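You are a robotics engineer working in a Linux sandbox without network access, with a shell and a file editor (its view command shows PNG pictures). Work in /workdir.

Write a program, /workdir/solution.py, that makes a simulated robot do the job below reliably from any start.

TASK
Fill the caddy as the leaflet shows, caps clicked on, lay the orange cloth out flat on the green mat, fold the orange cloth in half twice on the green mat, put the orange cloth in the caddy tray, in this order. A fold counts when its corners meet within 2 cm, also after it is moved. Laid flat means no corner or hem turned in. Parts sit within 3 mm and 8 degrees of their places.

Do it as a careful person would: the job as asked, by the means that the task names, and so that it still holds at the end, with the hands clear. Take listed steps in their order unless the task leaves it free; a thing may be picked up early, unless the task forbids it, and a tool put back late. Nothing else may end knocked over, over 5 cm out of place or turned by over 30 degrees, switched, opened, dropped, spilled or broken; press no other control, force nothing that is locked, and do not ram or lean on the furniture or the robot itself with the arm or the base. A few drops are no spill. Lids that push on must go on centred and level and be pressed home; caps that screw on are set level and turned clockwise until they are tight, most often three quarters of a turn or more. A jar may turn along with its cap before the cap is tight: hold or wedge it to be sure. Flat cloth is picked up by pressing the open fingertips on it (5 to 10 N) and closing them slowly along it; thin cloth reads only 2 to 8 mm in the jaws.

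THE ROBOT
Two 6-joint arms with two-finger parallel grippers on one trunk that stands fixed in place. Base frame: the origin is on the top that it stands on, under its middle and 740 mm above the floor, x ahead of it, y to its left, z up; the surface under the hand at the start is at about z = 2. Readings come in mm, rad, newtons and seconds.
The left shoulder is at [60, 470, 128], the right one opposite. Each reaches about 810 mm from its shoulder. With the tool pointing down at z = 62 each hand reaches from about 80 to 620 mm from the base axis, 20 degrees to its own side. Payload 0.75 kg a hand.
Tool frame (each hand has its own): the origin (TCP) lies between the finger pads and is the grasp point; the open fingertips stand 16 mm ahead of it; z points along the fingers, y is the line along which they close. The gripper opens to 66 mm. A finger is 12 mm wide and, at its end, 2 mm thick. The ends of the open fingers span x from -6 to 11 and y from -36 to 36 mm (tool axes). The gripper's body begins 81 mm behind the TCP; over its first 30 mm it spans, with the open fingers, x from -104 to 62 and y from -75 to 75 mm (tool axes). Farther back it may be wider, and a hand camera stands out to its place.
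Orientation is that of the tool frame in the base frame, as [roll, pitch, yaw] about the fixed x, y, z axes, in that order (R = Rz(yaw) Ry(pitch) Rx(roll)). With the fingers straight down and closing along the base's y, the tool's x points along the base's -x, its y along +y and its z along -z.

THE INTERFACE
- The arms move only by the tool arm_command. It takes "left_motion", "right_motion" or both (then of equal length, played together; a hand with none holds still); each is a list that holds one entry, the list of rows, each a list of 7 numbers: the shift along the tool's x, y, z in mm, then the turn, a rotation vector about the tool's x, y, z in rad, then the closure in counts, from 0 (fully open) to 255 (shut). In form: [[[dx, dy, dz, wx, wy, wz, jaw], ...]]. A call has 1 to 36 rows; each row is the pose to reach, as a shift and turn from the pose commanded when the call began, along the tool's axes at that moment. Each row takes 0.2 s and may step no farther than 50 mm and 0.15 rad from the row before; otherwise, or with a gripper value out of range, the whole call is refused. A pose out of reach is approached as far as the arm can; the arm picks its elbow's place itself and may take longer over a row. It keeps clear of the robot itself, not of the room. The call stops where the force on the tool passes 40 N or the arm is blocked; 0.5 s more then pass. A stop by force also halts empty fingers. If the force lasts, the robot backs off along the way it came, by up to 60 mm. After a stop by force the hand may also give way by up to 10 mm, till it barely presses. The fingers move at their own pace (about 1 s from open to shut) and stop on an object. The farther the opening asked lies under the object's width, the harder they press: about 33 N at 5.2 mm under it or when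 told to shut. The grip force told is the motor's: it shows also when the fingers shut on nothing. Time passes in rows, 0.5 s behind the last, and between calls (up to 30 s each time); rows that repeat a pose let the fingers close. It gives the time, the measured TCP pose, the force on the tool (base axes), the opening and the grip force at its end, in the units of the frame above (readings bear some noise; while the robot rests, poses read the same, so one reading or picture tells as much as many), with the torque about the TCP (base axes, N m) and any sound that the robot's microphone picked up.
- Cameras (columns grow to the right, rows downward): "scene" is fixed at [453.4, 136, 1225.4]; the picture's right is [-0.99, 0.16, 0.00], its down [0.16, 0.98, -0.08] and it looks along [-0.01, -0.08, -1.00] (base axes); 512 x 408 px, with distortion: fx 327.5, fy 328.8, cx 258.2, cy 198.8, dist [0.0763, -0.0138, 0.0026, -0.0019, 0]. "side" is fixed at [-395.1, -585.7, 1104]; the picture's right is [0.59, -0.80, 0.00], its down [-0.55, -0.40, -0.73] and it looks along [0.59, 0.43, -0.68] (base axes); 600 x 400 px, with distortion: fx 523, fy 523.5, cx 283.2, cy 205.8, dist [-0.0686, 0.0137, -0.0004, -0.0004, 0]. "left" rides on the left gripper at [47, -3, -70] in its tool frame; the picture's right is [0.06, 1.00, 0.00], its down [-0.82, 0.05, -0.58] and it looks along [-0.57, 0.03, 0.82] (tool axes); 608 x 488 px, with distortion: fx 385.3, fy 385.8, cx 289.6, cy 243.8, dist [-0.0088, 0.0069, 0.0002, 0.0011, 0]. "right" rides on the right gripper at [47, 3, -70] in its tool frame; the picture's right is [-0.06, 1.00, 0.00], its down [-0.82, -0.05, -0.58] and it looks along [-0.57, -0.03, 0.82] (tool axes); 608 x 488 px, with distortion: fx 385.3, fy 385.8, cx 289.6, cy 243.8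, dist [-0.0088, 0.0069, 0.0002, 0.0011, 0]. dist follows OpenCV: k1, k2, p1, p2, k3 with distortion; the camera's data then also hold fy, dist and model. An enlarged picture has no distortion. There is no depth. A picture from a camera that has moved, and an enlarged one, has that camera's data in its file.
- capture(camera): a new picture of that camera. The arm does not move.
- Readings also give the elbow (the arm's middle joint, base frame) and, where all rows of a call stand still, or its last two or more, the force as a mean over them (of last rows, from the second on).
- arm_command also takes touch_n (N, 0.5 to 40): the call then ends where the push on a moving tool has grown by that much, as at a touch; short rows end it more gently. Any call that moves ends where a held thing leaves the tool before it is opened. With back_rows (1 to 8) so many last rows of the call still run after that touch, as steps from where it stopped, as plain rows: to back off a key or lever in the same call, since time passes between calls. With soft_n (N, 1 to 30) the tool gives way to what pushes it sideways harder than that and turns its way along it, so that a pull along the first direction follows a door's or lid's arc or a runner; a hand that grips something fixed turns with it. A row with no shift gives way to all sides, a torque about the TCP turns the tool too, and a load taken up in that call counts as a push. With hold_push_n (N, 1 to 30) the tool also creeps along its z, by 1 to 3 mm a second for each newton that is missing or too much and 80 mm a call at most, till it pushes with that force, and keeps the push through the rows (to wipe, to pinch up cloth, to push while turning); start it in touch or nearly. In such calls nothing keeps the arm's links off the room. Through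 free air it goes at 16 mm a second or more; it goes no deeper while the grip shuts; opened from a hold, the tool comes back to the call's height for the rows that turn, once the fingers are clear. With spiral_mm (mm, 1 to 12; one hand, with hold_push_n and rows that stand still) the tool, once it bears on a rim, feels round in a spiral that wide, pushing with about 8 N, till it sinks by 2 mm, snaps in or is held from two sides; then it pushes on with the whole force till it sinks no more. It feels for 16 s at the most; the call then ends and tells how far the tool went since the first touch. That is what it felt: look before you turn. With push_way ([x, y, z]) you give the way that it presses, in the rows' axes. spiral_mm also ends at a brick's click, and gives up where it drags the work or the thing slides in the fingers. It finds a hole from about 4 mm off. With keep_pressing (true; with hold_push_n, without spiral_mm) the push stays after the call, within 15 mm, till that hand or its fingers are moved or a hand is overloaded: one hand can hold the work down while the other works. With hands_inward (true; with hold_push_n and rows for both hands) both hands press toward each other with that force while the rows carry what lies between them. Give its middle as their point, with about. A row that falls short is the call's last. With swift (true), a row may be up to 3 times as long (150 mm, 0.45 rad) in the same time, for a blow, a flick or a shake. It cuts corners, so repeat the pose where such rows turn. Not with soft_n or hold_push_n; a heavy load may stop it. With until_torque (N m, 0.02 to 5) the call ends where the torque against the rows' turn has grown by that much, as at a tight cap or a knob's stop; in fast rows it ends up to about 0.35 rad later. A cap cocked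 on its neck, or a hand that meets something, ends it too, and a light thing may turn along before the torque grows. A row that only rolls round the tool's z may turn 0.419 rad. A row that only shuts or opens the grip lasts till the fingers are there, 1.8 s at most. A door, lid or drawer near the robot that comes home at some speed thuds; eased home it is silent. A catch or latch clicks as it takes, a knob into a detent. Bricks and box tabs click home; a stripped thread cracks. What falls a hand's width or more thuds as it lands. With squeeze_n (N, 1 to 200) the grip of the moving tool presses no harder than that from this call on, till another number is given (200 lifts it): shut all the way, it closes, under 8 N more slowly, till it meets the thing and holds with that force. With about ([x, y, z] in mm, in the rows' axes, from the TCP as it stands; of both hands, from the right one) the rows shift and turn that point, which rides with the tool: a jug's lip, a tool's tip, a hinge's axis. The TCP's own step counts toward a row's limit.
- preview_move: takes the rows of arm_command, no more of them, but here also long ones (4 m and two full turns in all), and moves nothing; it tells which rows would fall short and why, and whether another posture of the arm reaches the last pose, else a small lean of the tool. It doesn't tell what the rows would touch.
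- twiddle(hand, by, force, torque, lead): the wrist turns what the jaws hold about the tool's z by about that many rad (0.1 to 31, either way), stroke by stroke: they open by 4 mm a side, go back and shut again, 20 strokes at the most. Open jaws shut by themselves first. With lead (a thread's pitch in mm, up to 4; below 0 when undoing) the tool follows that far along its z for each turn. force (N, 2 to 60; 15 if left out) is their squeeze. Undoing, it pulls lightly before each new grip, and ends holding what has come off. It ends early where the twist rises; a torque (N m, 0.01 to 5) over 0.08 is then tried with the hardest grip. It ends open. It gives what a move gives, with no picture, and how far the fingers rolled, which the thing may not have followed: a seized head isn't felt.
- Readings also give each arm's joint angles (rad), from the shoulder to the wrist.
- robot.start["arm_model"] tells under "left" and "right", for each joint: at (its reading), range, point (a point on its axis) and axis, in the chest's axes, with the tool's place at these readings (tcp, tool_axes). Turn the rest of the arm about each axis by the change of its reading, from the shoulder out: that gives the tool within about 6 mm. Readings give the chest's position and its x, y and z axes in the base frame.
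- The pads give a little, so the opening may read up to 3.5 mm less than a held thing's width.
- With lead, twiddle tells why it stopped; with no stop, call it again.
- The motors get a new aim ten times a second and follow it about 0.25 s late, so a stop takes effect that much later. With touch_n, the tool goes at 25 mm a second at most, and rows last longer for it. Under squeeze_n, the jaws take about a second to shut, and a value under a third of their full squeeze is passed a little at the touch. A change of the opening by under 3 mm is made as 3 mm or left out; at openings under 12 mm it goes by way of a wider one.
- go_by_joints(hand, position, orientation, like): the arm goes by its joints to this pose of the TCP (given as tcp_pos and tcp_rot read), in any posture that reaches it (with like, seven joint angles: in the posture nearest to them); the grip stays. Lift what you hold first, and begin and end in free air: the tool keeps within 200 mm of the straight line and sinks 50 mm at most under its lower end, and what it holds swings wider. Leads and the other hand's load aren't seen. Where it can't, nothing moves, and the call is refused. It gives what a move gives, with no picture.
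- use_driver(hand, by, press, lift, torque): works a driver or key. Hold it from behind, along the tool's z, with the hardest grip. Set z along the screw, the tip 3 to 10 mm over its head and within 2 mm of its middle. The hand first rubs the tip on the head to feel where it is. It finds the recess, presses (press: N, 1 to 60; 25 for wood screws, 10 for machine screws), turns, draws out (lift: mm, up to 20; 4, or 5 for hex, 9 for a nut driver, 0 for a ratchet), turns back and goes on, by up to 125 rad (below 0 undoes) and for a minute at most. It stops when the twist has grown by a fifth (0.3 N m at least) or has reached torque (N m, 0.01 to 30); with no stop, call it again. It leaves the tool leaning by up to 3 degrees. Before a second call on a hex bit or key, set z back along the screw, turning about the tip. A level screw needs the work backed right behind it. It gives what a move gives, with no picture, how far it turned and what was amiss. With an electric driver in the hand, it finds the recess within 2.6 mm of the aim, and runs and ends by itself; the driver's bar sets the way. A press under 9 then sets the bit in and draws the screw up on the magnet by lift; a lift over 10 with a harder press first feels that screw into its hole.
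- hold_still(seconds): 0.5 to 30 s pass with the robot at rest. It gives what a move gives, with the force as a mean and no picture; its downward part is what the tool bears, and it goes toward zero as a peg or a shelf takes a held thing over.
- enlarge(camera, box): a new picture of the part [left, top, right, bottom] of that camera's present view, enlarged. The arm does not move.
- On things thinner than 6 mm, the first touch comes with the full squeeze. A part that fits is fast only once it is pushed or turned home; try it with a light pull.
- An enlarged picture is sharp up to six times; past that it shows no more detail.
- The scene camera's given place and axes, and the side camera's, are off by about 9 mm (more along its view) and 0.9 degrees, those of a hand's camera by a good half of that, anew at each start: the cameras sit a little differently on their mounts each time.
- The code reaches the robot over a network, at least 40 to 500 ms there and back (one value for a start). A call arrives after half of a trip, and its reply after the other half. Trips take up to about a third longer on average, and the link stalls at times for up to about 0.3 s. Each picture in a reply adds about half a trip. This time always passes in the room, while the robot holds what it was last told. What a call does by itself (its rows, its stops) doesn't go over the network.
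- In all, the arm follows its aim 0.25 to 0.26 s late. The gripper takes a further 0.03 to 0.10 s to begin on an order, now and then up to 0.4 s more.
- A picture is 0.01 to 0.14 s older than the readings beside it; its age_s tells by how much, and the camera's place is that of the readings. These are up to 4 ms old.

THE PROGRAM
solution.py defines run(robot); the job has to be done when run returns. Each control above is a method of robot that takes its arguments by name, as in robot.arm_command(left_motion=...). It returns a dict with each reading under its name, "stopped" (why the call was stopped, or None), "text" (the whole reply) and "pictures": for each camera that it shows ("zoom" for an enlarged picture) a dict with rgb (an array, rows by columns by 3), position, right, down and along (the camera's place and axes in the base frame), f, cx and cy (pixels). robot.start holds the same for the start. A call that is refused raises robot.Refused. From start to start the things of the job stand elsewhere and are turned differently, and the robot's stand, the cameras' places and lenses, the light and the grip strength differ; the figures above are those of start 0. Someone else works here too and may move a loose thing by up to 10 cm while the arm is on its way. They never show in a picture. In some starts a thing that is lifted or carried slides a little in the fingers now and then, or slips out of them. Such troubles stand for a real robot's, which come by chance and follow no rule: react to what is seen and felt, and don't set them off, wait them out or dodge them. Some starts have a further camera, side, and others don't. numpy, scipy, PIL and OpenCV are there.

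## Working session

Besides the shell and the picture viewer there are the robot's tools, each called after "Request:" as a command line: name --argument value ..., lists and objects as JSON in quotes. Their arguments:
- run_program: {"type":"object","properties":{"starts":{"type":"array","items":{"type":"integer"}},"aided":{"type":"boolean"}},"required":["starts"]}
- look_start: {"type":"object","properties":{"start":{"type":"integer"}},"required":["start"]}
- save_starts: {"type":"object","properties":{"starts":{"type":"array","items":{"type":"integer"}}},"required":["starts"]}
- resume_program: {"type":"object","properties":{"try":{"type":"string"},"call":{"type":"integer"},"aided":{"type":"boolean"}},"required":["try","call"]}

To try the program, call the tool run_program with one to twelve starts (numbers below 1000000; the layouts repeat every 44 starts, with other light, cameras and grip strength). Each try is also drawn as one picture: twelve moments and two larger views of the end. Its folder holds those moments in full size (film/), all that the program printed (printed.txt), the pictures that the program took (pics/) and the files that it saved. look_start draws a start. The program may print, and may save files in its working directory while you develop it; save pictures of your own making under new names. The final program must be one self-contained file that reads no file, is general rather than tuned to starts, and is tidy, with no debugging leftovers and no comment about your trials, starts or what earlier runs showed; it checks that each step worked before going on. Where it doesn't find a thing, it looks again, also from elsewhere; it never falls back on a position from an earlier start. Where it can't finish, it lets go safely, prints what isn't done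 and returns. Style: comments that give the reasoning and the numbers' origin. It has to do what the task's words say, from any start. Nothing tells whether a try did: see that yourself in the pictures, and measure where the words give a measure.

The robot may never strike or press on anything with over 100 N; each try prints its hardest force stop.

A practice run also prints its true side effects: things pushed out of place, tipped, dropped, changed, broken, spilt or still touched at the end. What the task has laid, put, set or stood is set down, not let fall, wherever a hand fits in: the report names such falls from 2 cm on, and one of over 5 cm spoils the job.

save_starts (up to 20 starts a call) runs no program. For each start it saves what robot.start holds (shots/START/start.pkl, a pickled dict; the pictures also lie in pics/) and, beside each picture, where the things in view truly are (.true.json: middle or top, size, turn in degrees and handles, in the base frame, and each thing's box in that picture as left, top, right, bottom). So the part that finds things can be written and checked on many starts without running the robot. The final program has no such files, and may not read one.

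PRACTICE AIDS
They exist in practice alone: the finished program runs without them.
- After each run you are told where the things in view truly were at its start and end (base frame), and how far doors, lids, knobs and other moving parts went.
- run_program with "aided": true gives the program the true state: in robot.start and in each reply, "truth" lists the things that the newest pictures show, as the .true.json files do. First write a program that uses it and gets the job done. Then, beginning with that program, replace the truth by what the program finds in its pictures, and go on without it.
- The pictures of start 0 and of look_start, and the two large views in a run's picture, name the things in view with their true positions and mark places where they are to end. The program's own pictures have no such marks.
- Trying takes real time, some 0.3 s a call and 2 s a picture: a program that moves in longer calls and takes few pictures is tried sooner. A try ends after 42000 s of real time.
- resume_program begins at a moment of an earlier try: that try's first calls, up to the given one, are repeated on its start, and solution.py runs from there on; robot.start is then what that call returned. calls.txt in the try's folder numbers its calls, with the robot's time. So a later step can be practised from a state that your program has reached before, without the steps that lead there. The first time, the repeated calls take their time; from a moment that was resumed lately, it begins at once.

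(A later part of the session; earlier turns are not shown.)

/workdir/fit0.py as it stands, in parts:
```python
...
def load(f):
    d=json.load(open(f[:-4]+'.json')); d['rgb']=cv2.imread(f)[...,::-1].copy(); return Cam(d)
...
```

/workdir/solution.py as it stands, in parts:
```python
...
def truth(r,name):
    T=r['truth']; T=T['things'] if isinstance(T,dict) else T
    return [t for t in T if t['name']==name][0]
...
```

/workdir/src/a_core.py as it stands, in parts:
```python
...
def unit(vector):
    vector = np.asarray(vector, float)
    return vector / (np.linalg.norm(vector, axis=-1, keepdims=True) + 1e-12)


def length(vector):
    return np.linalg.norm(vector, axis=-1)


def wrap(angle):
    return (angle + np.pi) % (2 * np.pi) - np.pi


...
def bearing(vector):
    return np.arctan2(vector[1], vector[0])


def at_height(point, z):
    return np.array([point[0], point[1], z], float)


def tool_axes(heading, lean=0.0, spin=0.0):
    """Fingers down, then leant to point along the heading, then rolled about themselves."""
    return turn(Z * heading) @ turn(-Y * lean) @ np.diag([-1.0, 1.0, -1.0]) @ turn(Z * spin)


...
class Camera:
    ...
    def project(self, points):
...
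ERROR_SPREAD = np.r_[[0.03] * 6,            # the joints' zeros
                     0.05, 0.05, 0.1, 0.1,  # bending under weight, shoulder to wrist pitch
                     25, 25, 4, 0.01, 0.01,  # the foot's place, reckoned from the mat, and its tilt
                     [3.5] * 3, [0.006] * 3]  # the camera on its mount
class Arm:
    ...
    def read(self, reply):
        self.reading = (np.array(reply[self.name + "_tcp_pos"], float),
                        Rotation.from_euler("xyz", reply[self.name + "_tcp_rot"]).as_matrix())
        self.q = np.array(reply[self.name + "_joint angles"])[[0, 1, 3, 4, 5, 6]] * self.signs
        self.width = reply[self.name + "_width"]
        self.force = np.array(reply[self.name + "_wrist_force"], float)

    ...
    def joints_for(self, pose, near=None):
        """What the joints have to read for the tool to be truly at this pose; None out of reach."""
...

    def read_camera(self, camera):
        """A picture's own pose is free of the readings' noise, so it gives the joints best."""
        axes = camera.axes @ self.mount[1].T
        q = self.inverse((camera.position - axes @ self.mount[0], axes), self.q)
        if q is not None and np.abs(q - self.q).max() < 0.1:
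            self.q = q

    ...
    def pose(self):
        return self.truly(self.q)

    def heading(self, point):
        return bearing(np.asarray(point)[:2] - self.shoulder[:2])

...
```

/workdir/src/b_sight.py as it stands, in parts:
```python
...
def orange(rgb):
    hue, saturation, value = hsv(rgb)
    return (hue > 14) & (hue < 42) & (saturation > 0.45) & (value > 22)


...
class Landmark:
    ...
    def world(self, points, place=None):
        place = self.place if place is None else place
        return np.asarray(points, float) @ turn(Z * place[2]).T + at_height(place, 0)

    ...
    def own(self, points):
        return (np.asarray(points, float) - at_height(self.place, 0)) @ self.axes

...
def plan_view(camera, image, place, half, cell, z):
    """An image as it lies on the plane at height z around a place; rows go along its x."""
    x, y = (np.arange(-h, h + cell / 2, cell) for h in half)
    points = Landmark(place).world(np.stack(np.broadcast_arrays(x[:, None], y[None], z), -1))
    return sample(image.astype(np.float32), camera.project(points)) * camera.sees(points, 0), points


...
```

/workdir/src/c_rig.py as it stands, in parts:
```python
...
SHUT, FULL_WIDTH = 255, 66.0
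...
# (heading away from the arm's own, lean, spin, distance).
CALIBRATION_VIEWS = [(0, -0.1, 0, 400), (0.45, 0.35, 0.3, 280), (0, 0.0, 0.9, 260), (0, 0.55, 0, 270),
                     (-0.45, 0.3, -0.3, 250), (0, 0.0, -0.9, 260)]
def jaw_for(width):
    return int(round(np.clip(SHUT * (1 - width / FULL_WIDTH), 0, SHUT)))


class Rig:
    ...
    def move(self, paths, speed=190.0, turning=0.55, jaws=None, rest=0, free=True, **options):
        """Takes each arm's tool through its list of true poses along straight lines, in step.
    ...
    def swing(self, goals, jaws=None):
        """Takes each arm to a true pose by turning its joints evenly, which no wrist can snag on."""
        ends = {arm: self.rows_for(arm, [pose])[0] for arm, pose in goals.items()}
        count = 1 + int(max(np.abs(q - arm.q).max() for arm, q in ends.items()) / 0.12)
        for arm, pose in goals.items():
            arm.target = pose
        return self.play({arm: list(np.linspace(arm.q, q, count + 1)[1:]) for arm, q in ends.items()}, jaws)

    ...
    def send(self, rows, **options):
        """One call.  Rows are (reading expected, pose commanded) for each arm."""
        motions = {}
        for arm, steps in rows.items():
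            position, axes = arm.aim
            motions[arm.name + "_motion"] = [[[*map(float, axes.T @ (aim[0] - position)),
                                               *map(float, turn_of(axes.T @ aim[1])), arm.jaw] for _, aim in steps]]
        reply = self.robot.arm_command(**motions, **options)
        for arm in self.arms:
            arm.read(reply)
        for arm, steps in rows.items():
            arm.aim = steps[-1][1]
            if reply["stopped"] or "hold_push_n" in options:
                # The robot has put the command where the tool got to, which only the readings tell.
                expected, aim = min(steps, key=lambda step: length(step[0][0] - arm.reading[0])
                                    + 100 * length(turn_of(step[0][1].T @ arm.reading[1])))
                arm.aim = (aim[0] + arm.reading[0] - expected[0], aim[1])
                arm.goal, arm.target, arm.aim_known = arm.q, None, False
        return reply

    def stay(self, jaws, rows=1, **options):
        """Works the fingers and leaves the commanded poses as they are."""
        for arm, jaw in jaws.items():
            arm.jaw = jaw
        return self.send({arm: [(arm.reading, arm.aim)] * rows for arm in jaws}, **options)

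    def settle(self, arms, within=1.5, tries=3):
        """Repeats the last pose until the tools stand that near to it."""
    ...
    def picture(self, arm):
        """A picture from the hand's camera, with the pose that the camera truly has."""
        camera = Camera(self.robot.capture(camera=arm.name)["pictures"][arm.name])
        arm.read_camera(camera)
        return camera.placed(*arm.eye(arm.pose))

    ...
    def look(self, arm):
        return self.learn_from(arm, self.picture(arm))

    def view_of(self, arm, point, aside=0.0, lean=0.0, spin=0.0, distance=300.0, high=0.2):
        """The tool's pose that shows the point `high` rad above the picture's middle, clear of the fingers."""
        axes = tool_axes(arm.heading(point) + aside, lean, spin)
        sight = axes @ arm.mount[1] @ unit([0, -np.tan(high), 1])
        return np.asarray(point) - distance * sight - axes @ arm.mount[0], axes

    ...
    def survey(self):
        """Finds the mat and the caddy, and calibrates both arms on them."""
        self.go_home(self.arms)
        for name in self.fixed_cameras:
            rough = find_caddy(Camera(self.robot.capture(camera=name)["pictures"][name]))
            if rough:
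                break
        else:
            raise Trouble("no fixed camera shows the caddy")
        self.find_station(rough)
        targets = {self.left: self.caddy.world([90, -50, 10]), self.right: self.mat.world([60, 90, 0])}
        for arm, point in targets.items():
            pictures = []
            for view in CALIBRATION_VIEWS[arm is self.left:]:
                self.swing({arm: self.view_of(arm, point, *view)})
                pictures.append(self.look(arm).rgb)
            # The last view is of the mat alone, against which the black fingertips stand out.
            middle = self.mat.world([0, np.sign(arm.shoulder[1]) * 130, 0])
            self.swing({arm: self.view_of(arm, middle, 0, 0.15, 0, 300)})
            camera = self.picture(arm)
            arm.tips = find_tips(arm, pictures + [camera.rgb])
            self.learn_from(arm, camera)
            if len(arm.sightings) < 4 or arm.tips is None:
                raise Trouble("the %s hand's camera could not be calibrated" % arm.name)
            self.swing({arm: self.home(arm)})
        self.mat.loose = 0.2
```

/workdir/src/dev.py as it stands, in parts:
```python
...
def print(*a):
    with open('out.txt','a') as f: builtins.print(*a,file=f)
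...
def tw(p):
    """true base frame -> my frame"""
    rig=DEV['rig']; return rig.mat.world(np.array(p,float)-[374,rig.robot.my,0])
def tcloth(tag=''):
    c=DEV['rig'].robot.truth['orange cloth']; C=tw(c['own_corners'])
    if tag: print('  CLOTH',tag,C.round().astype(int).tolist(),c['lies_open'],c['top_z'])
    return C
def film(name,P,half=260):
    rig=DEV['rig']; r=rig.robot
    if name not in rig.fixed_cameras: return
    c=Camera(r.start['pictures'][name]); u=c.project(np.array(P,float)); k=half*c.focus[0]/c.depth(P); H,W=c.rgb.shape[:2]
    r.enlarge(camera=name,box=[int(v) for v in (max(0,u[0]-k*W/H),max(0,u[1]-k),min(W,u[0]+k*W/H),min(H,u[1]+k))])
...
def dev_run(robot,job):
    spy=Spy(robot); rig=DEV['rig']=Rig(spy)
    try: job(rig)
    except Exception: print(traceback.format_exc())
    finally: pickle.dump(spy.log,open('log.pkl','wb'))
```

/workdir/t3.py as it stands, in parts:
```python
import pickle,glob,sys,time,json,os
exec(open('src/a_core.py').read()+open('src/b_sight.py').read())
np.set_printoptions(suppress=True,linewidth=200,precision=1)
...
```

```bash
cd /workdir && python3 - <<'E'
p='src/c_rig.py'; s=open(p).read()
a=s.index('        targets = {self.left'); b=s.index("            # The last view is of")
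s=s[:a]+'''        for arm in self.arms:
            # The caddy has the most edges; where it is out of reach, the arm's side of the mat serves.
            middle = self.mat.world([0, np.sign(arm.shoulder[1]) * 130, 0])
            point = self.caddy.world([90, -50, 10]) if arm is self.left else self.mat.world([60, 90, 0])
            pictures = []
            for view in CALIBRATION_VIEWS[arm is self.left:]:
                poses = [self.view_of(arm, target, *view) for target in (point, middle)]
                self.swing({arm: poses[0] if arm.reaches(poses[0], 0.6) else poses[1]})
                pictures.append(self.look(arm).rgb)
'''+s[b:]
s=s.replace('''            middle = self.mat.world([0, np.sign(arm.shoulder[1]) * 130, 0])
            self.swing({arm: self.view_of(arm, middle, 0, 0.15''','''            self.swing({arm: self.view_of(arm, middle, 0, 0.15''')
s=s.replace('[(0, -0.1, 0, 400), ','[(0, 0.0, 0, 400), ')
open(p,'w').write(s)
p='src/a_core.py'; s=open(p).read()
s=s.replace('''    def read_camera(''','''    def reaches(self, pose, elbow=0.45):
        """Whether the pose can be had with the elbow bent at least so far; a straight arm is weak."""
        q = self.joints_for(pose)
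        return q is not None and q[2] > elbow

    def read_camera(''')
open(p,'w').write(s)
E
cat > mk.sh <<'E'
#!/bin/bash
# usage: mk.sh xN.py  -> solution.py (dev build)
cat src/[a-z]_*.py src/dev.py "$@" > solution.py && python3 -c "import ast;ast.parse(open('solution.py').read())"
E
chmod +x mk.sh
cat > x2.py <<'E'
def job(rig):
    rig.survey(); r=rig.robot; a=rig.right; L=rig.left
    print('mat',rig.mat.place*[1,1,57.3],'caddy in mat',rig.mat.own(at_height(rig.caddy.place,0)),(rig.caddy.place[2]-rig.mat.place[2])*57.3)
    for q in rig.arms: print(q.errors/ERROR_SPREAD,q.tips.ravel(),'\n',q.lead*1e3)
    C=tcloth('start'); mid=tw(r.truth['orange cloth']['centre'])
    rig.swing({a:rig.view_of(a,at_height(mid,20),0,-0.1,0,300,.25)}); cam=rig.look(a); C=tcloth('start')
    m=orange(cam.rgb); c=C[1]; u=cam.project(c); print('corner px',u)
    v,P=plan_view(cam,m,(c[0],c[1],0),(30,30),1.,1.5); near=(v>.5)&(length(P-c)<28); inward=unit(at_height(P[near].mean(0)-c,0))
    print('inward',inward*100)
    var=VAR(r)
    b=bearing(inward)+(np.pi/2 if var%2==0 else 0)   # heading; closing dir is heading+90
    hd=a.heading(c); b=hd+wrap(2*(b-hd))/2
    R=tool_axes(b); P=at_height(c+inward*(12 if var%2==0 else 25),0)-R[:,0]*3
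    print('VAR',var,'along' if var%2==0 else 'across')
    rig.move({a:[(at_height(P,110),R)]},jaws={a:jaw_for(66 if var%2==0 else 40)}); rig.picture(a)
    rig.move({a:[(at_height(P,30),R)]}); rig.settle([a]); cam=rig.picture(a); print('pose',a.pose[0]-P)
    rig.move({a:[(at_height(P,5),R)]},speed=20,touch_n=4,free=False); rig.picture(a); print('touch',a.pose[0]-P)
    rig.stay({a:a.jaw},rows=5,hold_push_n=6); rig.picture(a); print('push',a.pose[0]-P); print(r.last['text'][:300])
    rig.stay({a:SHUT},rows=6,hold_push_n=6); rig.picture(a); print('shut',a.pose[0]-P); tcloth('shut')
    rig.move({a:[(at_height(P,60),R)]},speed=80,free=False); rig.picture(a); tcloth('lift')
    H=np.array([290,r.my-190,430.])
    rig.move({a:[(at_height(P,200),R),(H,tool_axes(a.heading(H),0.1))]},rest=2); tcloth('hang'); print(a.pose[0])
    rig.swing({L:rig.view_of(L,H-Z*200,0,1.0,0,400,.05)}); rig.picture(L); tcloth('hang')
    film('scene',H-Z*200); film('side',H-Z*200)
def VAR(r): return int(abs(r.start['right_tcp_pos'][0]*10))%2
def run(robot): dev_run(robot,job)
E
./mk.sh x2.py; python3 - <<'E'
import pickle
print([(s,int(abs(pickle.load(open(f'/workdir/shots/{s}/start.pkl','rb'))['right_tcp_pos'][0]*10))%2) for s in range(14)])
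E
```

```text
[(0, 0), (1, 0), (2, 1), (3, 1), (4, 0), (5, 1), (6, 0), (7, 0), (8, 1), (9, 0), (10, 1), (11, 1), (12, 1), (13, 0)]
```

Request:
run_program --starts '[0,1,2,3,4,5,6,8,9,10,11,13]' --aided true

```text
start 0: the program ran to its end; ended at 71 s after 47 calls; force stops 0; side effects: ck cloth is still touched; picture: runs/008_start0/film.png
truly, at the start (base frame, mm): screen spray middle [521.0, 206.0, 45.0], turned 75.0 degrees; putty pot middle [591.0, 72.0, 22.0], turned -143.0 degrees; red dust brush middle [535.0, 291.0, 39.0], turned -65.0 degrees; yellow swab tube middle [617.0, 315.0, 35.0], turned 80.0 degrees; teal spray cap middle [651.0, 364.0, 13.0], turned 139.0 degrees; purple pot cap middle [592.0, 159.0, 5.0], turned -45.0 degrees; black tube cap middle [646.0, 234.0, 7.0], turned 14.0 degrees; orange cloth middle [360.0, -372.0, 21.0], its own corners [[334.0, -402.0, 1.0], [409.0, -458.0, 1.0], [375.0, -459.0, 14.0], [321.0, -250.0, 1.0]], 24% lying open; green mat top [374.0, -40.0, 2.0], turned -90.0 degrees; caddy tray top [306.0, 280.0, 4.0], turned -90.0 degrees; test charger middle [345.0, 795.0, 19.0], turned -90.0 degrees; yellow mended phone middle [467.0, 755.0, 77.0], turned -90.0 degrees; green mended phone middle [467.0, 675.0, 77.0], turned -90.0 degrees; blue mended phone middle [467.0, 835.0, 77.0], turned -90.0 degrees; charging lead plug middle [282.0, 602.0, 4.0], turned 0.0 degrees; charging lead plug middle [324.0, 602.0, 4.0], turned 0.0 degrees
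truly, at the end (base frame, mm): screen spray middle [521.0, 206.0, 45.0], turned 75.0 degrees; putty pot middle [591.0, 72.0, 22.0], turned -143.0 degrees; red dust brush middle [535.0, 291.0, 39.0], turned -65.0 degrees; yellow swab tube middle [617.0, 315.0, 35.0], turned 80.0 degrees; teal spray cap middle [651.0, 364.0, 13.0], turned 139.0 degrees; purple pot cap middle [592.0, 159.0, 5.0], turned -45.0 degrees; black tube cap middle [646.0, 234.0, 7.0], turned 14.0 degrees; orange cloth middle [371.0, -393.0, 15.0], its own corners [[342.0, -398.0, 1.0], [427.0, -478.0, 9.0], [378.0, -475.0, 57.0], [315.0, -266.0, 1.0]], 27% lying open; green mat top [374.0, -40.0, 2.0], turned -90.0 degrees; caddy tray top [306.0, 280.0, 4.0], turned -90.0 degrees; caddy leaflet middle [646.0, -275.0, 133.0], turned -90.0 degrees; white charging lead middle [303.0, 494.0, 2.0]; white charging lead middle [225.0, 494.0, 2.0]; white charging lead middle [381.0, 494.0, 2.0]; care caddy middle [337.0, 280.0, 12.0], turned -90.0 degrees; black mended phone middle [467.0, 595.0, 77.0], turned -90.0 degrees

start 1: the program ran to its end; ended at 69 s after 50 calls; force stops 0; side effects: ck cloth is still touched; picture: runs/008_start1/film.png
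truly, at the start (base frame, mm): screen spray middle [573.0, 208.0, 45.0], turned 158.0 degrees; putty pot middle [521.0, 387.0, 22.0], turned 178.0 degrees; red dust brush middle [519.0, 222.0, 39.0], turned -114.0 degrees; yellow swab tube middle [658.0, 302.0, 35.0], turned -37.0 degrees; teal spray cap middle [674.0, 208.0, 13.0], turned -160.0 degrees; purple pot cap middle [593.0, 134.0, 5.0], turned -78.0 degrees; black tube cap middle [538.0, 263.0, 7.0], turned -82.0 degrees; orange cloth middle [294.0, -382.0, 20.0], its own corners [[275.0, -410.0, 1.0], [361.0, -463.0, 1.0], [296.0, -453.0, 14.0], [293.0, -292.0, 1.0]], 20% lying open; green mat top [374.0, -40.0, 2.0], turned -90.0 degrees; caddy tray top [306.0, 280.0, 4.0], turned -90.0 degrees; test charger middle [345.0, 795.0, 19.0], turned -90.0 degrees; yellow mended phone middle [467.0, 755.0, 77.0], turned -90.0 degrees; green mended phone middle [467.0, 675.0, 77.0], turned -90.0 degrees; blue mended phone middle [467.0, 835.0, 77.0], turned -90.0 degrees; charging lead plug middle [324.0, 602.0, 4.0], turned 0.0 degrees; charging lead plug middle [282.0, 602.0, 4.0], turned 0.0 degrees
truly, at the end (base frame, mm): screen spray middle [573.0, 208.0, 45.0], turned 158.0 degrees; putty pot middle [521.0, 387.0, 22.0], turned 178.0 degrees; red dust brush middle [519.0, 222.0, 39.0], turned -114.0 degrees; yellow swab tube middle [658.0, 302.0, 35.0], turned -37.0 degrees; teal spray cap middle [674.0, 208.0, 13.0], turned -160.0 degrees; purple pot cap middle [593.0, 134.0, 5.0], turned -78.0 degrees; black tube cap middle [538.0, 263.0, 7.0], turned -82.0 degrees; orange cloth middle [309.0, -399.0, 18.0], its own corners [[292.0, -419.0, 1.0], [375.0, -466.0, 31.0], [313.0, -475.0, 15.0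], [304.0, -303.0, 2.0]], 21% lying open; green mat top [374.0, -40.0, 2.0], turned -90.0 degrees; caddy tray top [306.0, 280.0, 4.0], turned -90.0 degrees; white charging lead middle [303.0, 494.0, 2.0]; care caddy middle [337.0, 280.0, 12.0], turned -90.0 degrees; white charging lead middle [381.0, 494.0, 2.0]; white charging lead middle [225.0, 494.0, 2.0]; caddy leaflet middle [646.0, -285.0, 133.0], turned -90.0 degrees; black mended phone middle [467.0, 595.0, 77.0], turned -90.0 degrees

start 2: the program ran to its end; ended at 90 s after 50 calls; force stops 0; side effects: ck cloth is still touched; picture: runs/008_start2/film.png
truly, at the start (base frame, mm): screen spray middle [657.0, 304.0, 45.0], turned -129.0 degrees; putty pot middle [499.0, 484.0, 22.0], turned -152.0 degrees; red dust brush middle [663.0, 216.0, 39.0], turned -74.0 degrees; yellow swab tube middle [504.0, 308.0, 35.0], turned -109.0 degrees; teal spray cap middle [672.0, 74.0, 13.0], turned -77.0 degrees; purple pot cap middle [609.0, 366.0, 5.0], turned -14.0 degrees; black tube cap middle [547.0, 377.0, 7.0], turned -16.0 degrees; orange cloth middle [294.0, -376.0, 21.0], its own corners [[261.0, -414.0, 1.0], [331.0, -473.0, 1.0], [273.0, -443.0, 45.0], [328.0, -278.0, 1.0]], 22% lying open; green mat top [374.0, -40.0, 2.0], turned -90.0 degrees; caddy tray top [306.0, 280.0, 4.0], turned -90.0 degrees; yellow mended phone middle [467.0, 755.0, 77.0], turned -90.0 degrees; green mended phone middle [467.0, 675.0, 77.0], turned -90.0 degrees; test charger middle [345.0, 795.0, 19.0], turned -90.0 degrees; blue mended phone middle [467.0, 835.0, 77.0], turned -90.0 degrees; black mended phone middle [467.0, 595.0, 77.0], turned -90.0 degrees; charging lead plug middle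 [324.0, 602.0, 4.0], turned 0.0 degrees
truly, at the end (base frame, mm): screen spray middle [657.0, 304.0, 45.0], turned -129.0 degrees; putty pot middle [499.0, 484.0, 22.0], turned -152.0 degrees; red dust brush middle [663.0, 216.0, 39.0], turned -74.0 degrees; yellow swab tube middle [504.0, 308.0, 35.0], turned -109.0 degrees; teal spray cap middle [672.0, 74.0, 13.0], turned -77.0 degrees; purple pot cap middle [609.0, 366.0, 5.0], turned -14.0 degrees; black tube cap middle [547.0, 377.0, 7.0], turned -16.0 degrees; orange cloth middle [292.0, -374.0, 20.0], its own corners [[259.0, -414.0, 1.0], [333.0, -465.0, 32.0], [270.0, -438.0, 43.0], [328.0, -279.0, 1.0]], 21% lying open; green mat top [374.0, -40.0, 2.0], turned -90.0 degrees; caddy tray top [306.0, 280.0, 4.0], turned -90.0 degrees; white charging lead middle [303.0, 494.0, 2.0]; white charging lead middle [381.0, 494.0, 2.0]; white charging lead middle [225.0, 494.0, 2.0]; black mended phone middle [467.0, 595.0, 77.0], turned -90.0 degrees; care caddy middle [337.0, 280.0, 12.0], turned -90.0 degrees; charging lead plug middle [324.0, 602.0, 4.0], turned 0.0 degrees

start 3: the program ran to its end; ended at 82 s after 48 calls; force stops 0; side effects: ck cloth is still touched; picture: runs/008_start3/film.png
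truly, at the start (base frame, mm): screen spray middle [657.0, 239.0, 45.0], turned -93.0 degrees; putty pot middle [585.0, 358.0, 22.0], turned 84.0 degrees; red dust brush middle [504.0, 371.0, 39.0], turned -60.0 degrees; yellow swab tube middle [523.0, 313.0, 35.0], turned -42.0 degrees; teal spray cap middle [686.0, 397.0, 13.0], turned -120.0 degrees; purple pot cap middle [633.0, 92.0, 5.0], turned -174.0 degrees; black tube cap middle [713.0, 249.0, 7.0], turned 69.0 degrees; orange cloth middle [344.0, -389.0, 18.0], its own corners [[312.0, -400.0, 1.0], [357.0, -495.0, 4.0], [304.0, -448.0, 12.0], [396.0, -293.0, 1.0]], 24% lying open; green mat top [374.0, -40.0, 2.0], turned -90.0 degrees; caddy tray top [306.0, 280.0, 4.0], turned -90.0 degrees; test charger middle [345.0, 795.0, 19.0], turned -90.0 degrees; yellow mended phone middle [467.0, 755.0, 77.0], turned -90.0 degrees; blue mended phone middle [467.0, 835.0, 77.0], turned -90.0 degrees; green mended phone middle [467.0, 675.0, 77.0], turned -90.0 degrees; charging lead plug middle [282.0, 602.0, 4.0], turned 0.0 degrees; charging lead plug middle [324.0, 602.0, 4.0], turned 0.0 degrees
truly, at the end (base frame, mm): screen spray middle [657.0, 239.0, 45.0], turned -93.0 degrees; putty pot middle [585.0, 358.0, 22.0], turned 84.0 degrees; red dust brush middle [504.0, 371.0, 39.0], turned -60.0 degrees; yellow swab tube middle [523.0, 313.0, 35.0], turned -42.0 degrees; teal spray cap middle [686.0, 397.0, 13.0], turned -120.0 degrees; purple pot cap middle [633.0, 92.0, 5.0], turned -174.0 degrees; black tube cap middle [713.0, 249.0, 7.0], turned 69.0 degrees; orange cloth middle [348.0, -392.0, 21.0], its own corners [[318.0, -412.0, 1.0], [366.0, -495.0, 58.0], [309.0, -452.0, 1.0], [391.0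, -286.0, 1.0]], 24% lying open; green mat top [374.0, -40.0, 2.0], turned -90.0 degrees; caddy tray top [306.0, 280.0, 4.0], turned -90.0 degrees; white charging lead middle [303.0, 494.0, 2.0]; care caddy middle [337.0, 280.0, 12.0], turned -90.0 degrees; white charging lead middle [225.0, 494.0, 2.0]; white charging lead middle [381.0, 494.0, 2.0]; caddy leaflet middle [649.0, -278.0, 133.0], turned -90.0 degrees; black mended phone middle [467.0, 595.0, 77.0], turned -90.0 degrees

start 4: the program ran to its end; ended at 90 s after 49 calls; force stops 0; side effects: ck cloth is still touched; picture: runs/008_start4/film.png
truly, at the start (base frame, mm): screen spray middle [591.0, 235.0, 45.0], turned 178.0 degrees; putty pot middle [669.0, 275.0, 22.0], turned -3.0 degrees; red dust brush middle [560.0, 317.0, 39.0], turned -81.0 degrees; yellow swab tube middle [461.0, 411.0, 35.0], turned 150.0 degrees; teal spray cap middle [656.0, -19.0, 13.0], turned -50.0 degrees; purple pot cap middle [680.0, 442.0, 5.0], turned -62.0 degrees; black tube cap middle [689.0, 157.0, 7.0], turned 75.0 degrees; orange cloth middle [283.0, -396.0, 15.0], its own corners [[262.0, -416.0, 1.0], [351.0, -465.0, 1.0], [293.0, -464.0, 33.0], [276.0, -298.0, 1.0]], 21% lying open; green mat top [374.0, -40.0, 2.0], turned -90.0 degrees; caddy tray top [306.0, 280.0, 4.0], turned -90.0 degrees; yellow mended phone middle [467.0, 755.0, 77.0], turned -90.0 degrees; green mended phone middle [467.0, 675.0, 77.0], turned -90.0 degrees; test charger middle [345.0, 795.0, 19.0], turned -90.0 degrees; blue mended phone middle [467.0, 835.0, 77.0], turned -90.0 degrees; black mended phone middle [467.0, 595.0, 77.0], turned -90.0 degrees; charging lead plug middle [324.0, 602.0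, 4.0], turned 0.0 degrees
truly, at the end (base frame, mm): screen spray middle [591.0, 235.0, 45.0], turned 178.0 degrees; putty pot middle [669.0, 275.0, 22.0], turned -3.0 degrees; red dust brush middle [560.0, 317.0, 39.0], turned -81.0 degrees; yellow swab tube middle [461.0, 411.0, 35.0], turned 150.0 degrees; teal spray cap middle [656.0, -19.0, 13.0], turned -50.0 degrees; purple pot cap middle [680.0, 442.0, 5.0], turned -62.0 degrees; black tube cap middle [689.0, 157.0, 7.0], turned 75.0 degrees; orange cloth middle [298.0, -414.0, 16.0], its own corners [[274.0, -427.0, 1.0], [354.0, -476.0, 25.0], [299.0, -483.0, 27.0], [295.0, -309.0, 3.0]], 22% lying open; green mat top [374.0, -40.0, 2.0], turned -90.0 degrees; caddy tray top [306.0, 280.0, 4.0], turned -90.0 degrees; white charging lead middle [303.0, 494.0, 2.0]; care caddy middle [337.0, 280.0, 12.0], turned -90.0 degrees; white charging lead middle [225.0, 494.0, 2.0]; white charging lead middle [381.0, 494.0, 2.0]; black mended phone middle [467.0, 595.0, 77.0], turned -90.0 degrees; caddy leaflet middle [646.0, -285.0, 133.0], turned -90.0 degrees

start 5: the program ran to its end; ended at 74 s after 47 calls; force stops 0; side effects: ck cloth is still touched; picture: runs/008_start5/film.png
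truly, at the start (base frame, mm): screen spray middle [532.0, 505.0, 45.0], turned -39.0 degrees; putty pot middle [546.0, 335.0, 22.0], turned -46.0 degrees; red dust brush middle [575.0, 276.0, 39.0], turned -83.0 degrees; yellow swab tube middle [516.0, 231.0, 35.0], turned 42.0 degrees; teal spray cap middle [621.0, 288.0, 13.0], turned -82.0 degrees; purple pot cap middle [640.0, 168.0, 5.0], turned 141.0 degrees; black tube cap middle [624.0, 67.0, 7.0], turned 113.0 degrees; orange cloth middle [403.0, -366.0, 23.0], its own corners [[360.0, -384.0, 1.0], [413.0, -471.0, 1.0], [366.0, -425.0, 32.0], [434.0, -295.0, 1.0]], 20% lying open; green mat top [374.0, -40.0, 2.0], turned -90.0 degrees; caddy tray top [306.0, 280.0, 4.0], turned -90.0 degrees; care caddy middle [337.0, 280.0, 12.0], turned -90.0 degrees; white charging lead middle [381.0, 494.0, 2.0]; white charging lead middle [303.0, 494.0, 2.0]; caddy leaflet middle [646.0, -285.0, 133.0], turned -90.0 degrees; white charging lead middle [225.0, 494.0, 2.0]; black mended phone middle [467.0, 595.0, 77.0], turned -90.0 degrees
truly, at the end (base frame, mm): screen spray middle [532.0, 505.0, 45.0], turned -39.0 degrees; putty pot middle [546.0, 335.0, 22.0], turned -46.0 degrees; red dust brush middle [575.0, 276.0, 39.0], turned -83.0 degrees; yellow swab tube middle [516.0, 231.0, 35.0], turned 42.0 degrees; teal spray cap middle [621.0, 288.0, 13.0], turned -82.0 degrees; purple pot cap middle [640.0, 168.0, 5.0], turned 141.0 degrees; black tube cap middle [624.0, 67.0, 7.0], turned 113.0 degrees; orange cloth middle [403.0, -372.0, 23.0], its own corners [[360.0, -373.0, 1.0], [402.0, -456.0, 61.0], [366.0, -427.0, 34.0], [431.0, -297.0, 1.0]], 20% lying open; green mat top [374.0, -40.0, 2.0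], turned -90.0 degrees; caddy tray top [306.0, 280.0, 4.0], turned -90.0 degrees; caddy leaflet middle [646.0, -285.0, 133.0], turned -90.0 degrees; white charging lead middle [225.0, 494.0, 2.0]; white charging lead middle [303.0, 494.0, 2.0]; care caddy middle [337.0, 280.0, 12.0], turned -90.0 degrees; white charging lead middle [381.0, 494.0, 2.0]; charging lead plug middle [246.0, 602.0, 4.0], turned 0.0 degrees

start 6: the program ran to its end; ended at 71 s after 47 calls; force stops 0; side effects: ck cloth is still touched; picture: runs/008_start6/film.png
truly, at the start (base frame, mm): screen spray middle [626.0, 192.0, 45.0], turned -104.0 degrees; putty pot middle [661.0, 333.0, 22.0], turned -86.0 degrees; red dust brush middle [544.0, 225.0, 39.0], turned -94.0 degrees; yellow swab tube middle [550.0, 187.0, 35.0], turned 174.0 degrees; teal spray cap middle [594.0, 269.0, 13.0], turned -147.0 degrees; purple pot cap middle [574.0, 327.0, 5.0], turned -177.0 degrees; black tube cap middle [533.0, 275.0, 7.0], turned -116.0 degrees; orange cloth middle [353.0, -388.0, 20.0], its own corners [[333.0, -410.0, 1.0], [407.0, -463.0, 11.0], [359.0, -458.0, 15.0], [361.0, -321.0, 19.0]], 19% lying open; green mat top [374.0, -40.0, 2.0], turned -90.0 degrees; caddy tray top [306.0, 280.0, 4.0], turned -90.0 degrees; test charger middle [345.0, 795.0, 19.0], turned -90.0 degrees; yellow mended phone middle [467.0, 755.0, 77.0], turned -90.0 degrees; green mended phone middle [467.0, 675.0, 77.0], turned -90.0 degrees; blue mended phone middle [467.0, 835.0, 77.0], turned -90.0 degrees; charging lead plug middle [324.0, 602.0, 4.0], turned 0.0 degrees; charging lead plug middle [282.0, 602.0, 4.0], turned 0.0 degrees
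truly, at the end (base frame, mm): screen spray middle [626.0, 192.0, 45.0], turned -104.0 degrees; putty pot middle [661.0, 333.0, 22.0], turned -86.0 degrees; red dust brush middle [544.0, 225.0, 39.0], turned -94.0 degrees; yellow swab tube middle [550.0, 187.0, 35.0], turned 174.0 degrees; teal spray cap middle [594.0, 269.0, 13.0], turned -147.0 degrees; purple pot cap middle [574.0, 327.0, 5.0], turned -177.0 degrees; black tube cap middle [533.0, 275.0, 7.0], turned -116.0 degrees; orange cloth middle [354.0, -401.0, 23.0], its own corners [[332.0, -416.0, 1.0], [400.0, -452.0, 55.0], [351.0, -474.0, 27.0], [372.0, -340.0, 17.0]], 18% lying open; green mat top [374.0, -40.0, 2.0], turned -90.0 degrees; caddy tray top [306.0, 280.0, 4.0], turned -90.0 degrees; caddy leaflet middle [646.0, -285.0, 133.0], turned -90.0 degrees; white charging lead middle [303.0, 494.0, 2.0]; care caddy middle [337.0, 280.0, 12.0], turned -90.0 degrees; white charging lead middle [225.0, 494.0, 2.0]; white charging lead middle [381.0, 494.0, 2.0]; black mended phone middle [467.0, 595.0, 77.0], turned -90.0 degrees

start 8: the program ran to its end; ended at 74 s after 49 calls; force stops 0; side effects: ck cloth is still touched; picture: runs/008_start8/film.png
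truly, at the start (base frame, mm): screen spray middle [603.0, 230.0, 45.0], turned -31.0 degrees; putty pot middle [671.0, 176.0, 22.0], turned 81.0 degrees; red dust brush middle [507.0, 371.0, 39.0], turned -61.0 degrees; yellow swab tube middle [606.0, 311.0, 35.0], turned 168.0 degrees; teal spray cap middle [584.0, 369.0, 13.0], turned -178.0 degrees; purple pot cap middle [482.0, 476.0, 5.0], turned -58.0 degrees; black tube cap middle [676.0, 293.0, 7.0], turned -178.0 degrees; orange cloth middle [357.0, -375.0, 19.0], its own corners [[324.0, -405.0, 1.0], [422.0, -459.0, 1.0], [364.0, -450.0, 27.0], [377.0, -292.0, 25.0]], 20% lying open; green mat top [374.0, -40.0, 2.0], turned -90.0 degrees; caddy tray top [306.0, 280.0, 4.0], turned -90.0 degrees; test charger middle [345.0, 795.0, 19.0], turned -90.0 degrees; yellow mended phone middle [467.0, 755.0, 77.0], turned -90.0 degrees; green mended phone middle [467.0, 675.0, 77.0], turned -90.0 degrees; blue mended phone middle [467.0, 835.0, 77.0], turned -90.0 degrees; charging lead plug middle [282.0, 602.0, 4.0], turned 0.0 degrees; charging lead plug middle [324.0, 602.0, 4.0], turned 0.0 degrees
truly, at the end (base frame, mm): screen spray middle [603.0, 230.0, 45.0], turned -31.0 degrees; putty pot middle [671.0, 176.0, 22.0], turned 81.0 degrees; red dust brush middle [507.0, 371.0, 39.0], turned -61.0 degrees; yellow swab tube middle [606.0, 311.0, 35.0], turned 168.0 degrees; teal spray cap middle [584.0, 369.0, 13.0], turned -178.0 degrees; purple pot cap middle [482.0, 476.0, 5.0], turned -58.0 degrees; black tube cap middle [676.0, 293.0, 7.0], turned -178.0 degrees; orange cloth middle [354.0, -375.0, 19.0], its own corners [[322.0, -406.0, 1.0], [421.0, -453.0, 32.0], [357.0, -448.0, 25.0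], [377.0, -293.0, 26.0]], 20% lying open; green mat top [374.0, -40.0, 2.0], turned -90.0 degrees; caddy tray top [306.0, 280.0, 4.0], turned -90.0 degrees; caddy leaflet middle [646.0, -285.0, 133.0], turned -90.0 degrees; care caddy middle [337.0, 280.0, 12.0], turned -90.0 degrees; white charging lead middle [303.0, 494.0, 2.0]; white charging lead middle [225.0, 494.0, 2.0]; white charging lead middle [381.0, 494.0, 2.0]; black mended phone middle [467.0, 595.0, 77.0], turned -90.0 degrees

start 9: the program ran to its end; ended at 66 s after 47 calls; force stops 0; side effects: ck cloth is still touched; picture: runs/008_start9/film.png
truly, at the start (base frame, mm): screen spray middle [560.0, 211.0, 45.0], turned -65.0 degrees; putty pot middle [559.0, 459.0, 22.0], turned -73.0 degrees; red dust brush middle [542.0, 346.0, 39.0], turned -116.0 degrees; yellow swab tube middle [657.0, 203.0, 35.0], turned 74.0 degrees; teal spray cap middle [474.0, 450.0, 13.0], turned -63.0 degrees; purple pot cap middle [633.0, 7.0, 5.0], turned -84.0 degrees; black tube cap middle [635.0, 327.0, 7.0], turned 54.0 degrees; orange cloth middle [354.0, -392.0, 23.0], its own corners [[329.0, -436.0, 1.0], [405.0, -491.0, 1.0], [346.0, -469.0, 20.0], [328.0, -303.0, 1.0]], 21% lying open; green mat top [374.0, -40.0, 2.0], turned -90.0 degrees; caddy tray top [306.0, 280.0, 4.0], turned -90.0 degrees; test charger middle [345.0, 795.0, 19.0], turned -90.0 degrees; yellow mended phone middle [467.0, 755.0, 77.0], turned -90.0 degrees; green mended phone middle [467.0, 675.0, 77.0], turned -90.0 degrees; blue mended phone middle [467.0, 835.0, 77.0], turned -90.0 degrees; charging lead plug middle [282.0, 602.0, 4.0], turned 0.0 degrees; charging lead plug middle [246.0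, 602.0, 4.0], turned 0.0 degrees
truly, at the end (base frame, mm): screen spray middle [560.0, 211.0, 45.0], turned -65.0 degrees; putty pot middle [559.0, 459.0, 22.0], turned -73.0 degrees; red dust brush middle [542.0, 346.0, 39.0], turned -116.0 degrees; yellow swab tube middle [657.0, 203.0, 35.0], turned 74.0 degrees; teal spray cap middle [474.0, 450.0, 13.0], turned -63.0 degrees; purple pot cap middle [633.0, 7.0, 5.0], turned -84.0 degrees; black tube cap middle [635.0, 327.0, 7.0], turned 54.0 degrees; orange cloth middle [367.0, -413.0, 21.0], its own corners [[328.0, -435.0, 1.0], [406.0, -498.0, 22.0], [362.0, -490.0, 23.0], [331.0, -322.0, 1.0]], 22% lying open; green mat top [374.0, -40.0, 2.0], turned -90.0 degrees; caddy tray top [306.0, 280.0, 4.0], turned -90.0 degrees; white charging lead middle [303.0, 494.0, 2.0]; white charging lead middle [225.0, 494.0, 2.0]; white charging lead middle [381.0, 494.0, 2.0]; care caddy middle [337.0, 280.0, 12.0], turned -90.0 degrees; caddy leaflet middle [647.0, -276.0, 133.0], turned -90.0 degrees; black mended phone middle [467.0, 595.0, 77.0], turned -90.0 degrees

start 10: the program ran to its end; ended at 77 s after 50 calls; force stops 0; side effects: ck cloth is still touched; picture: runs/008_start10/film.png
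truly, at the start (base frame, mm): screen spray middle [661.0, 253.0, 45.0], turned -46.0 degrees; putty pot middle [625.0, -15.0, 22.0], turned 48.0 degrees; red dust brush middle [581.0, 103.0, 39.0], turned -122.0 degrees; yellow swab tube middle [577.0, 416.0, 35.0], turned 78.0 degrees; teal spray cap middle [543.0, 273.0, 13.0], turned -173.0 degrees; purple pot cap middle [538.0, 167.0, 5.0], turned 30.0 degrees; black tube cap middle [475.0, 413.0, 7.0], turned -12.0 degrees; orange cloth middle [324.0, -454.0, 23.0], its own corners [[289.0, -455.0, 1.0], [329.0, -543.0, 1.0], [270.0, -472.0, 40.0], [378.0, -355.0, 2.0]], 19% lying open; green mat top [374.0, -90.0, 2.0], turned -90.0 degrees; caddy tray top [306.0, 230.0, 4.0], turned -90.0 degrees; test charger middle [345.0, 745.0, 19.0], turned -90.0 degrees; yellow mended phone middle [467.0, 705.0, 77.0], turned -90.0 degrees; blue mended phone middle [467.0, 785.0, 77.0], turned -90.0 degrees; green mended phone middle [467.0, 625.0, 77.0], turned -90.0 degrees; white mended phone middle [467.0, 865.0, 77.0], turned -90.0 degrees; black mended phone middle [467.0, 545.0, 77.0], turned -90.0 degrees
truly, at the end (base frame, mm): screen spray middle [661.0, 253.0, 45.0], turned -46.0 degrees; putty pot middle [625.0, -15.0, 22.0], turned 48.0 degrees; red dust brush middle [581.0, 103.0, 39.0], turned -122.0 degrees; yellow swab tube middle [577.0, 416.0, 35.0], turned 78.0 degrees; teal spray cap middle [543.0, 273.0, 13.0], turned -173.0 degrees; purple pot cap middle [538.0, 167.0, 5.0], turned 30.0 degrees; black tube cap middle [475.0, 413.0, 7.0], turned -12.0 degrees; orange cloth middle [328.0, -460.0, 24.0], its own corners [[295.0, -461.0, 1.0], [338.0, -553.0, 14.0], [273.0, -480.0, 35.0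], [377.0, -354.0, 2.0]], 19% lying open; green mat top [374.0, -90.0, 2.0], turned -90.0 degrees; caddy tray top [306.0, 230.0, 4.0], turned -90.0 degrees; white charging lead middle [303.0, 444.0, 2.0]; white charging lead middle [225.0, 444.0, 2.0]; white charging lead middle [381.0, 444.0, 2.0]; care caddy middle [337.0, 230.0, 12.0], turned -90.0 degrees; black mended phone middle [467.0, 545.0, 77.0], turned -90.0 degrees; charging lead plug middle [282.0, 552.0, 4.0], turned 0.0 degrees

start 11: the program ran to its end; ended at 85 s after 50 calls; force stops 0; side effects: ck cloth is still touched; picture: runs/008_start11/film.png
truly, at the start (base frame, mm): screen spray middle [623.0, 422.0, 45.0], turned 173.0 degrees; putty pot middle [612.0, 196.0, 22.0], turned 57.0 degrees; red dust brush middle [704.0, 196.0, 39.0], turned -63.0 degrees; yellow swab tube middle [589.0, 7.0, 35.0], turned 150.0 degrees; teal spray cap middle [431.0, 436.0, 13.0], turned -138.0 degrees; purple pot cap middle [541.0, 332.0, 5.0], turned 94.0 degrees; black tube cap middle [515.0, 190.0, 7.0], turned 110.0 degrees; orange cloth middle [355.0, -373.0, 21.0], its own corners [[333.0, -404.0, 1.0], [392.0, -476.0, 1.0], [346.0, -451.0, 28.0], [358.0, -267.0, 2.0]], 23% lying open; green mat top [374.0, -40.0, 2.0], turned -90.0 degrees; caddy tray top [306.0, 280.0, 4.0], turned -90.0 degrees; care caddy middle [337.0, 280.0, 12.0], turned -90.0 degrees; caddy leaflet middle [646.0, -285.0, 133.0], turned -90.0 degrees; white charging lead middle [303.0, 494.0, 2.0]; white charging lead middle [225.0, 494.0, 2.0]; white charging lead middle [381.0, 494.0, 2.0]
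truly, at the end (base frame, mm): screen spray middle [623.0, 422.0, 45.0], turned 173.0 degrees; putty pot middle [612.0, 196.0, 22.0], turned 57.0 degrees; red dust brush middle [704.0, 196.0, 39.0], turned -63.0 degrees; yellow swab tube middle [589.0, 7.0, 35.0], turned 150.0 degrees; teal spray cap middle [431.0, 436.0, 13.0], turned -138.0 degrees; purple pot cap middle [541.0, 332.0, 5.0], turned 94.0 degrees; black tube cap middle [515.0, 190.0, 7.0], turned 110.0 degrees; orange cloth middle [357.0, -373.0, 27.0], its own corners [[335.0, -407.0, 1.0], [391.0, -467.0, 51.0], [354.0, -450.0, 36.0], [355.0, -267.0, 1.0]], 21% lying open; green mat top [374.0, -40.0, 2.0], turned -90.0 degrees; caddy tray top [306.0, 280.0, 4.0], turned -90.0 degrees; white charging lead middle [303.0, 494.0, 2.0]; white charging lead middle [381.0, 494.0, 2.0]; care caddy middle [337.0, 280.0, 12.0], turned -90.0 degrees; caddy leaflet middle [646.0, -285.0, 133.0], turned -90.0 degrees; white charging lead middle [225.0, 494.0, 2.0]; black mended phone middle [467.0, 595.0, 77.0], turned -90.0 degrees

start 13: the program ran to its end; ended at 74 s after 48 calls; force stops 0; side effects: ck cloth is still touched; picture: runs/008_start13/film.png
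truly, at the start (base frame, mm): screen spray middle [681.0, 254.0, 45.0], turned 60.0 degrees; putty pot middle [616.0, 117.0, 22.0], turned 114.0 degrees; red dust brush middle [582.0, 268.0, 39.0], turned -60.0 degrees; yellow swab tube middle [583.0, 363.0, 35.0], turned 72.0 degrees; teal spray cap middle [429.0, 434.0, 13.0], turned 23.0 degrees; purple pot cap middle [535.0, 209.0, 5.0], turned 173.0 degrees; black tube cap middle [569.0, 314.0, 7.0], turned -175.0 degrees; orange cloth middle [386.0, -373.0, 19.0], its own corners [[362.0, -399.0, 1.0], [435.0, -458.0, 1.0], [389.0, -456.0, 15.0], [321.0, -273.0, 1.0]], 23% lying open; green mat top [374.0, -40.0, 2.0], turned -90.0 degrees; caddy tray top [306.0, 280.0, 4.0], turned -90.0 degrees; test charger middle [345.0, 795.0, 19.0], turned -90.0 degrees; yellow mended phone middle [467.0, 755.0, 77.0], turned -90.0 degrees; blue mended phone middle [467.0, 835.0, 77.0], turned -90.0 degrees; green mended phone middle [467.0, 675.0, 77.0], turned -90.0 degrees; charging lead plug middle [282.0, 602.0, 4.0], turned 0.0 degrees; charging lead plug middle [324.0, 602.0, 4.0], turned 0.0 degrees
truly, at the end (base frame, mm): screen spray middle [681.0, 254.0, 45.0], turned 60.0 degrees; putty pot middle [616.0, 117.0, 22.0], turned 114.0 degrees; red dust brush middle [582.0, 268.0, 39.0], turned -60.0 degrees; yellow swab tube middle [583.0, 363.0, 35.0], turned 72.0 degrees; teal spray cap middle [429.0, 434.0, 13.0], turned 23.0 degrees; purple pot cap middle [535.0, 209.0, 5.0], turned 173.0 degrees; black tube cap middle [569.0, 314.0, 7.0], turned -175.0 degrees; orange cloth middle [387.0, -389.0, 23.0], its own corners [[354.0, -420.0, 1.0], [442.0, -458.0, 31.0], [381.0, -469.0, 25.0], [314.0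, -270.0, 1.0]], 24% lying open; green mat top [374.0, -40.0, 2.0], turned -90.0 degrees; caddy tray top [306.0, 280.0, 4.0], turned -90.0 degrees; caddy leaflet middle [646.0, -269.0, 133.0], turned -89.0 degrees; white charging lead middle [303.0, 494.0, 2.0]; care caddy middle [337.0, 280.0, 12.0], turned -90.0 degrees; white charging lead middle [225.0, 494.0, 2.0]; white charging lead middle [381.0, 494.0, 2.0]; black mended phone middle [467.0, 595.0, 77.0], turned -90.0 degrees
```

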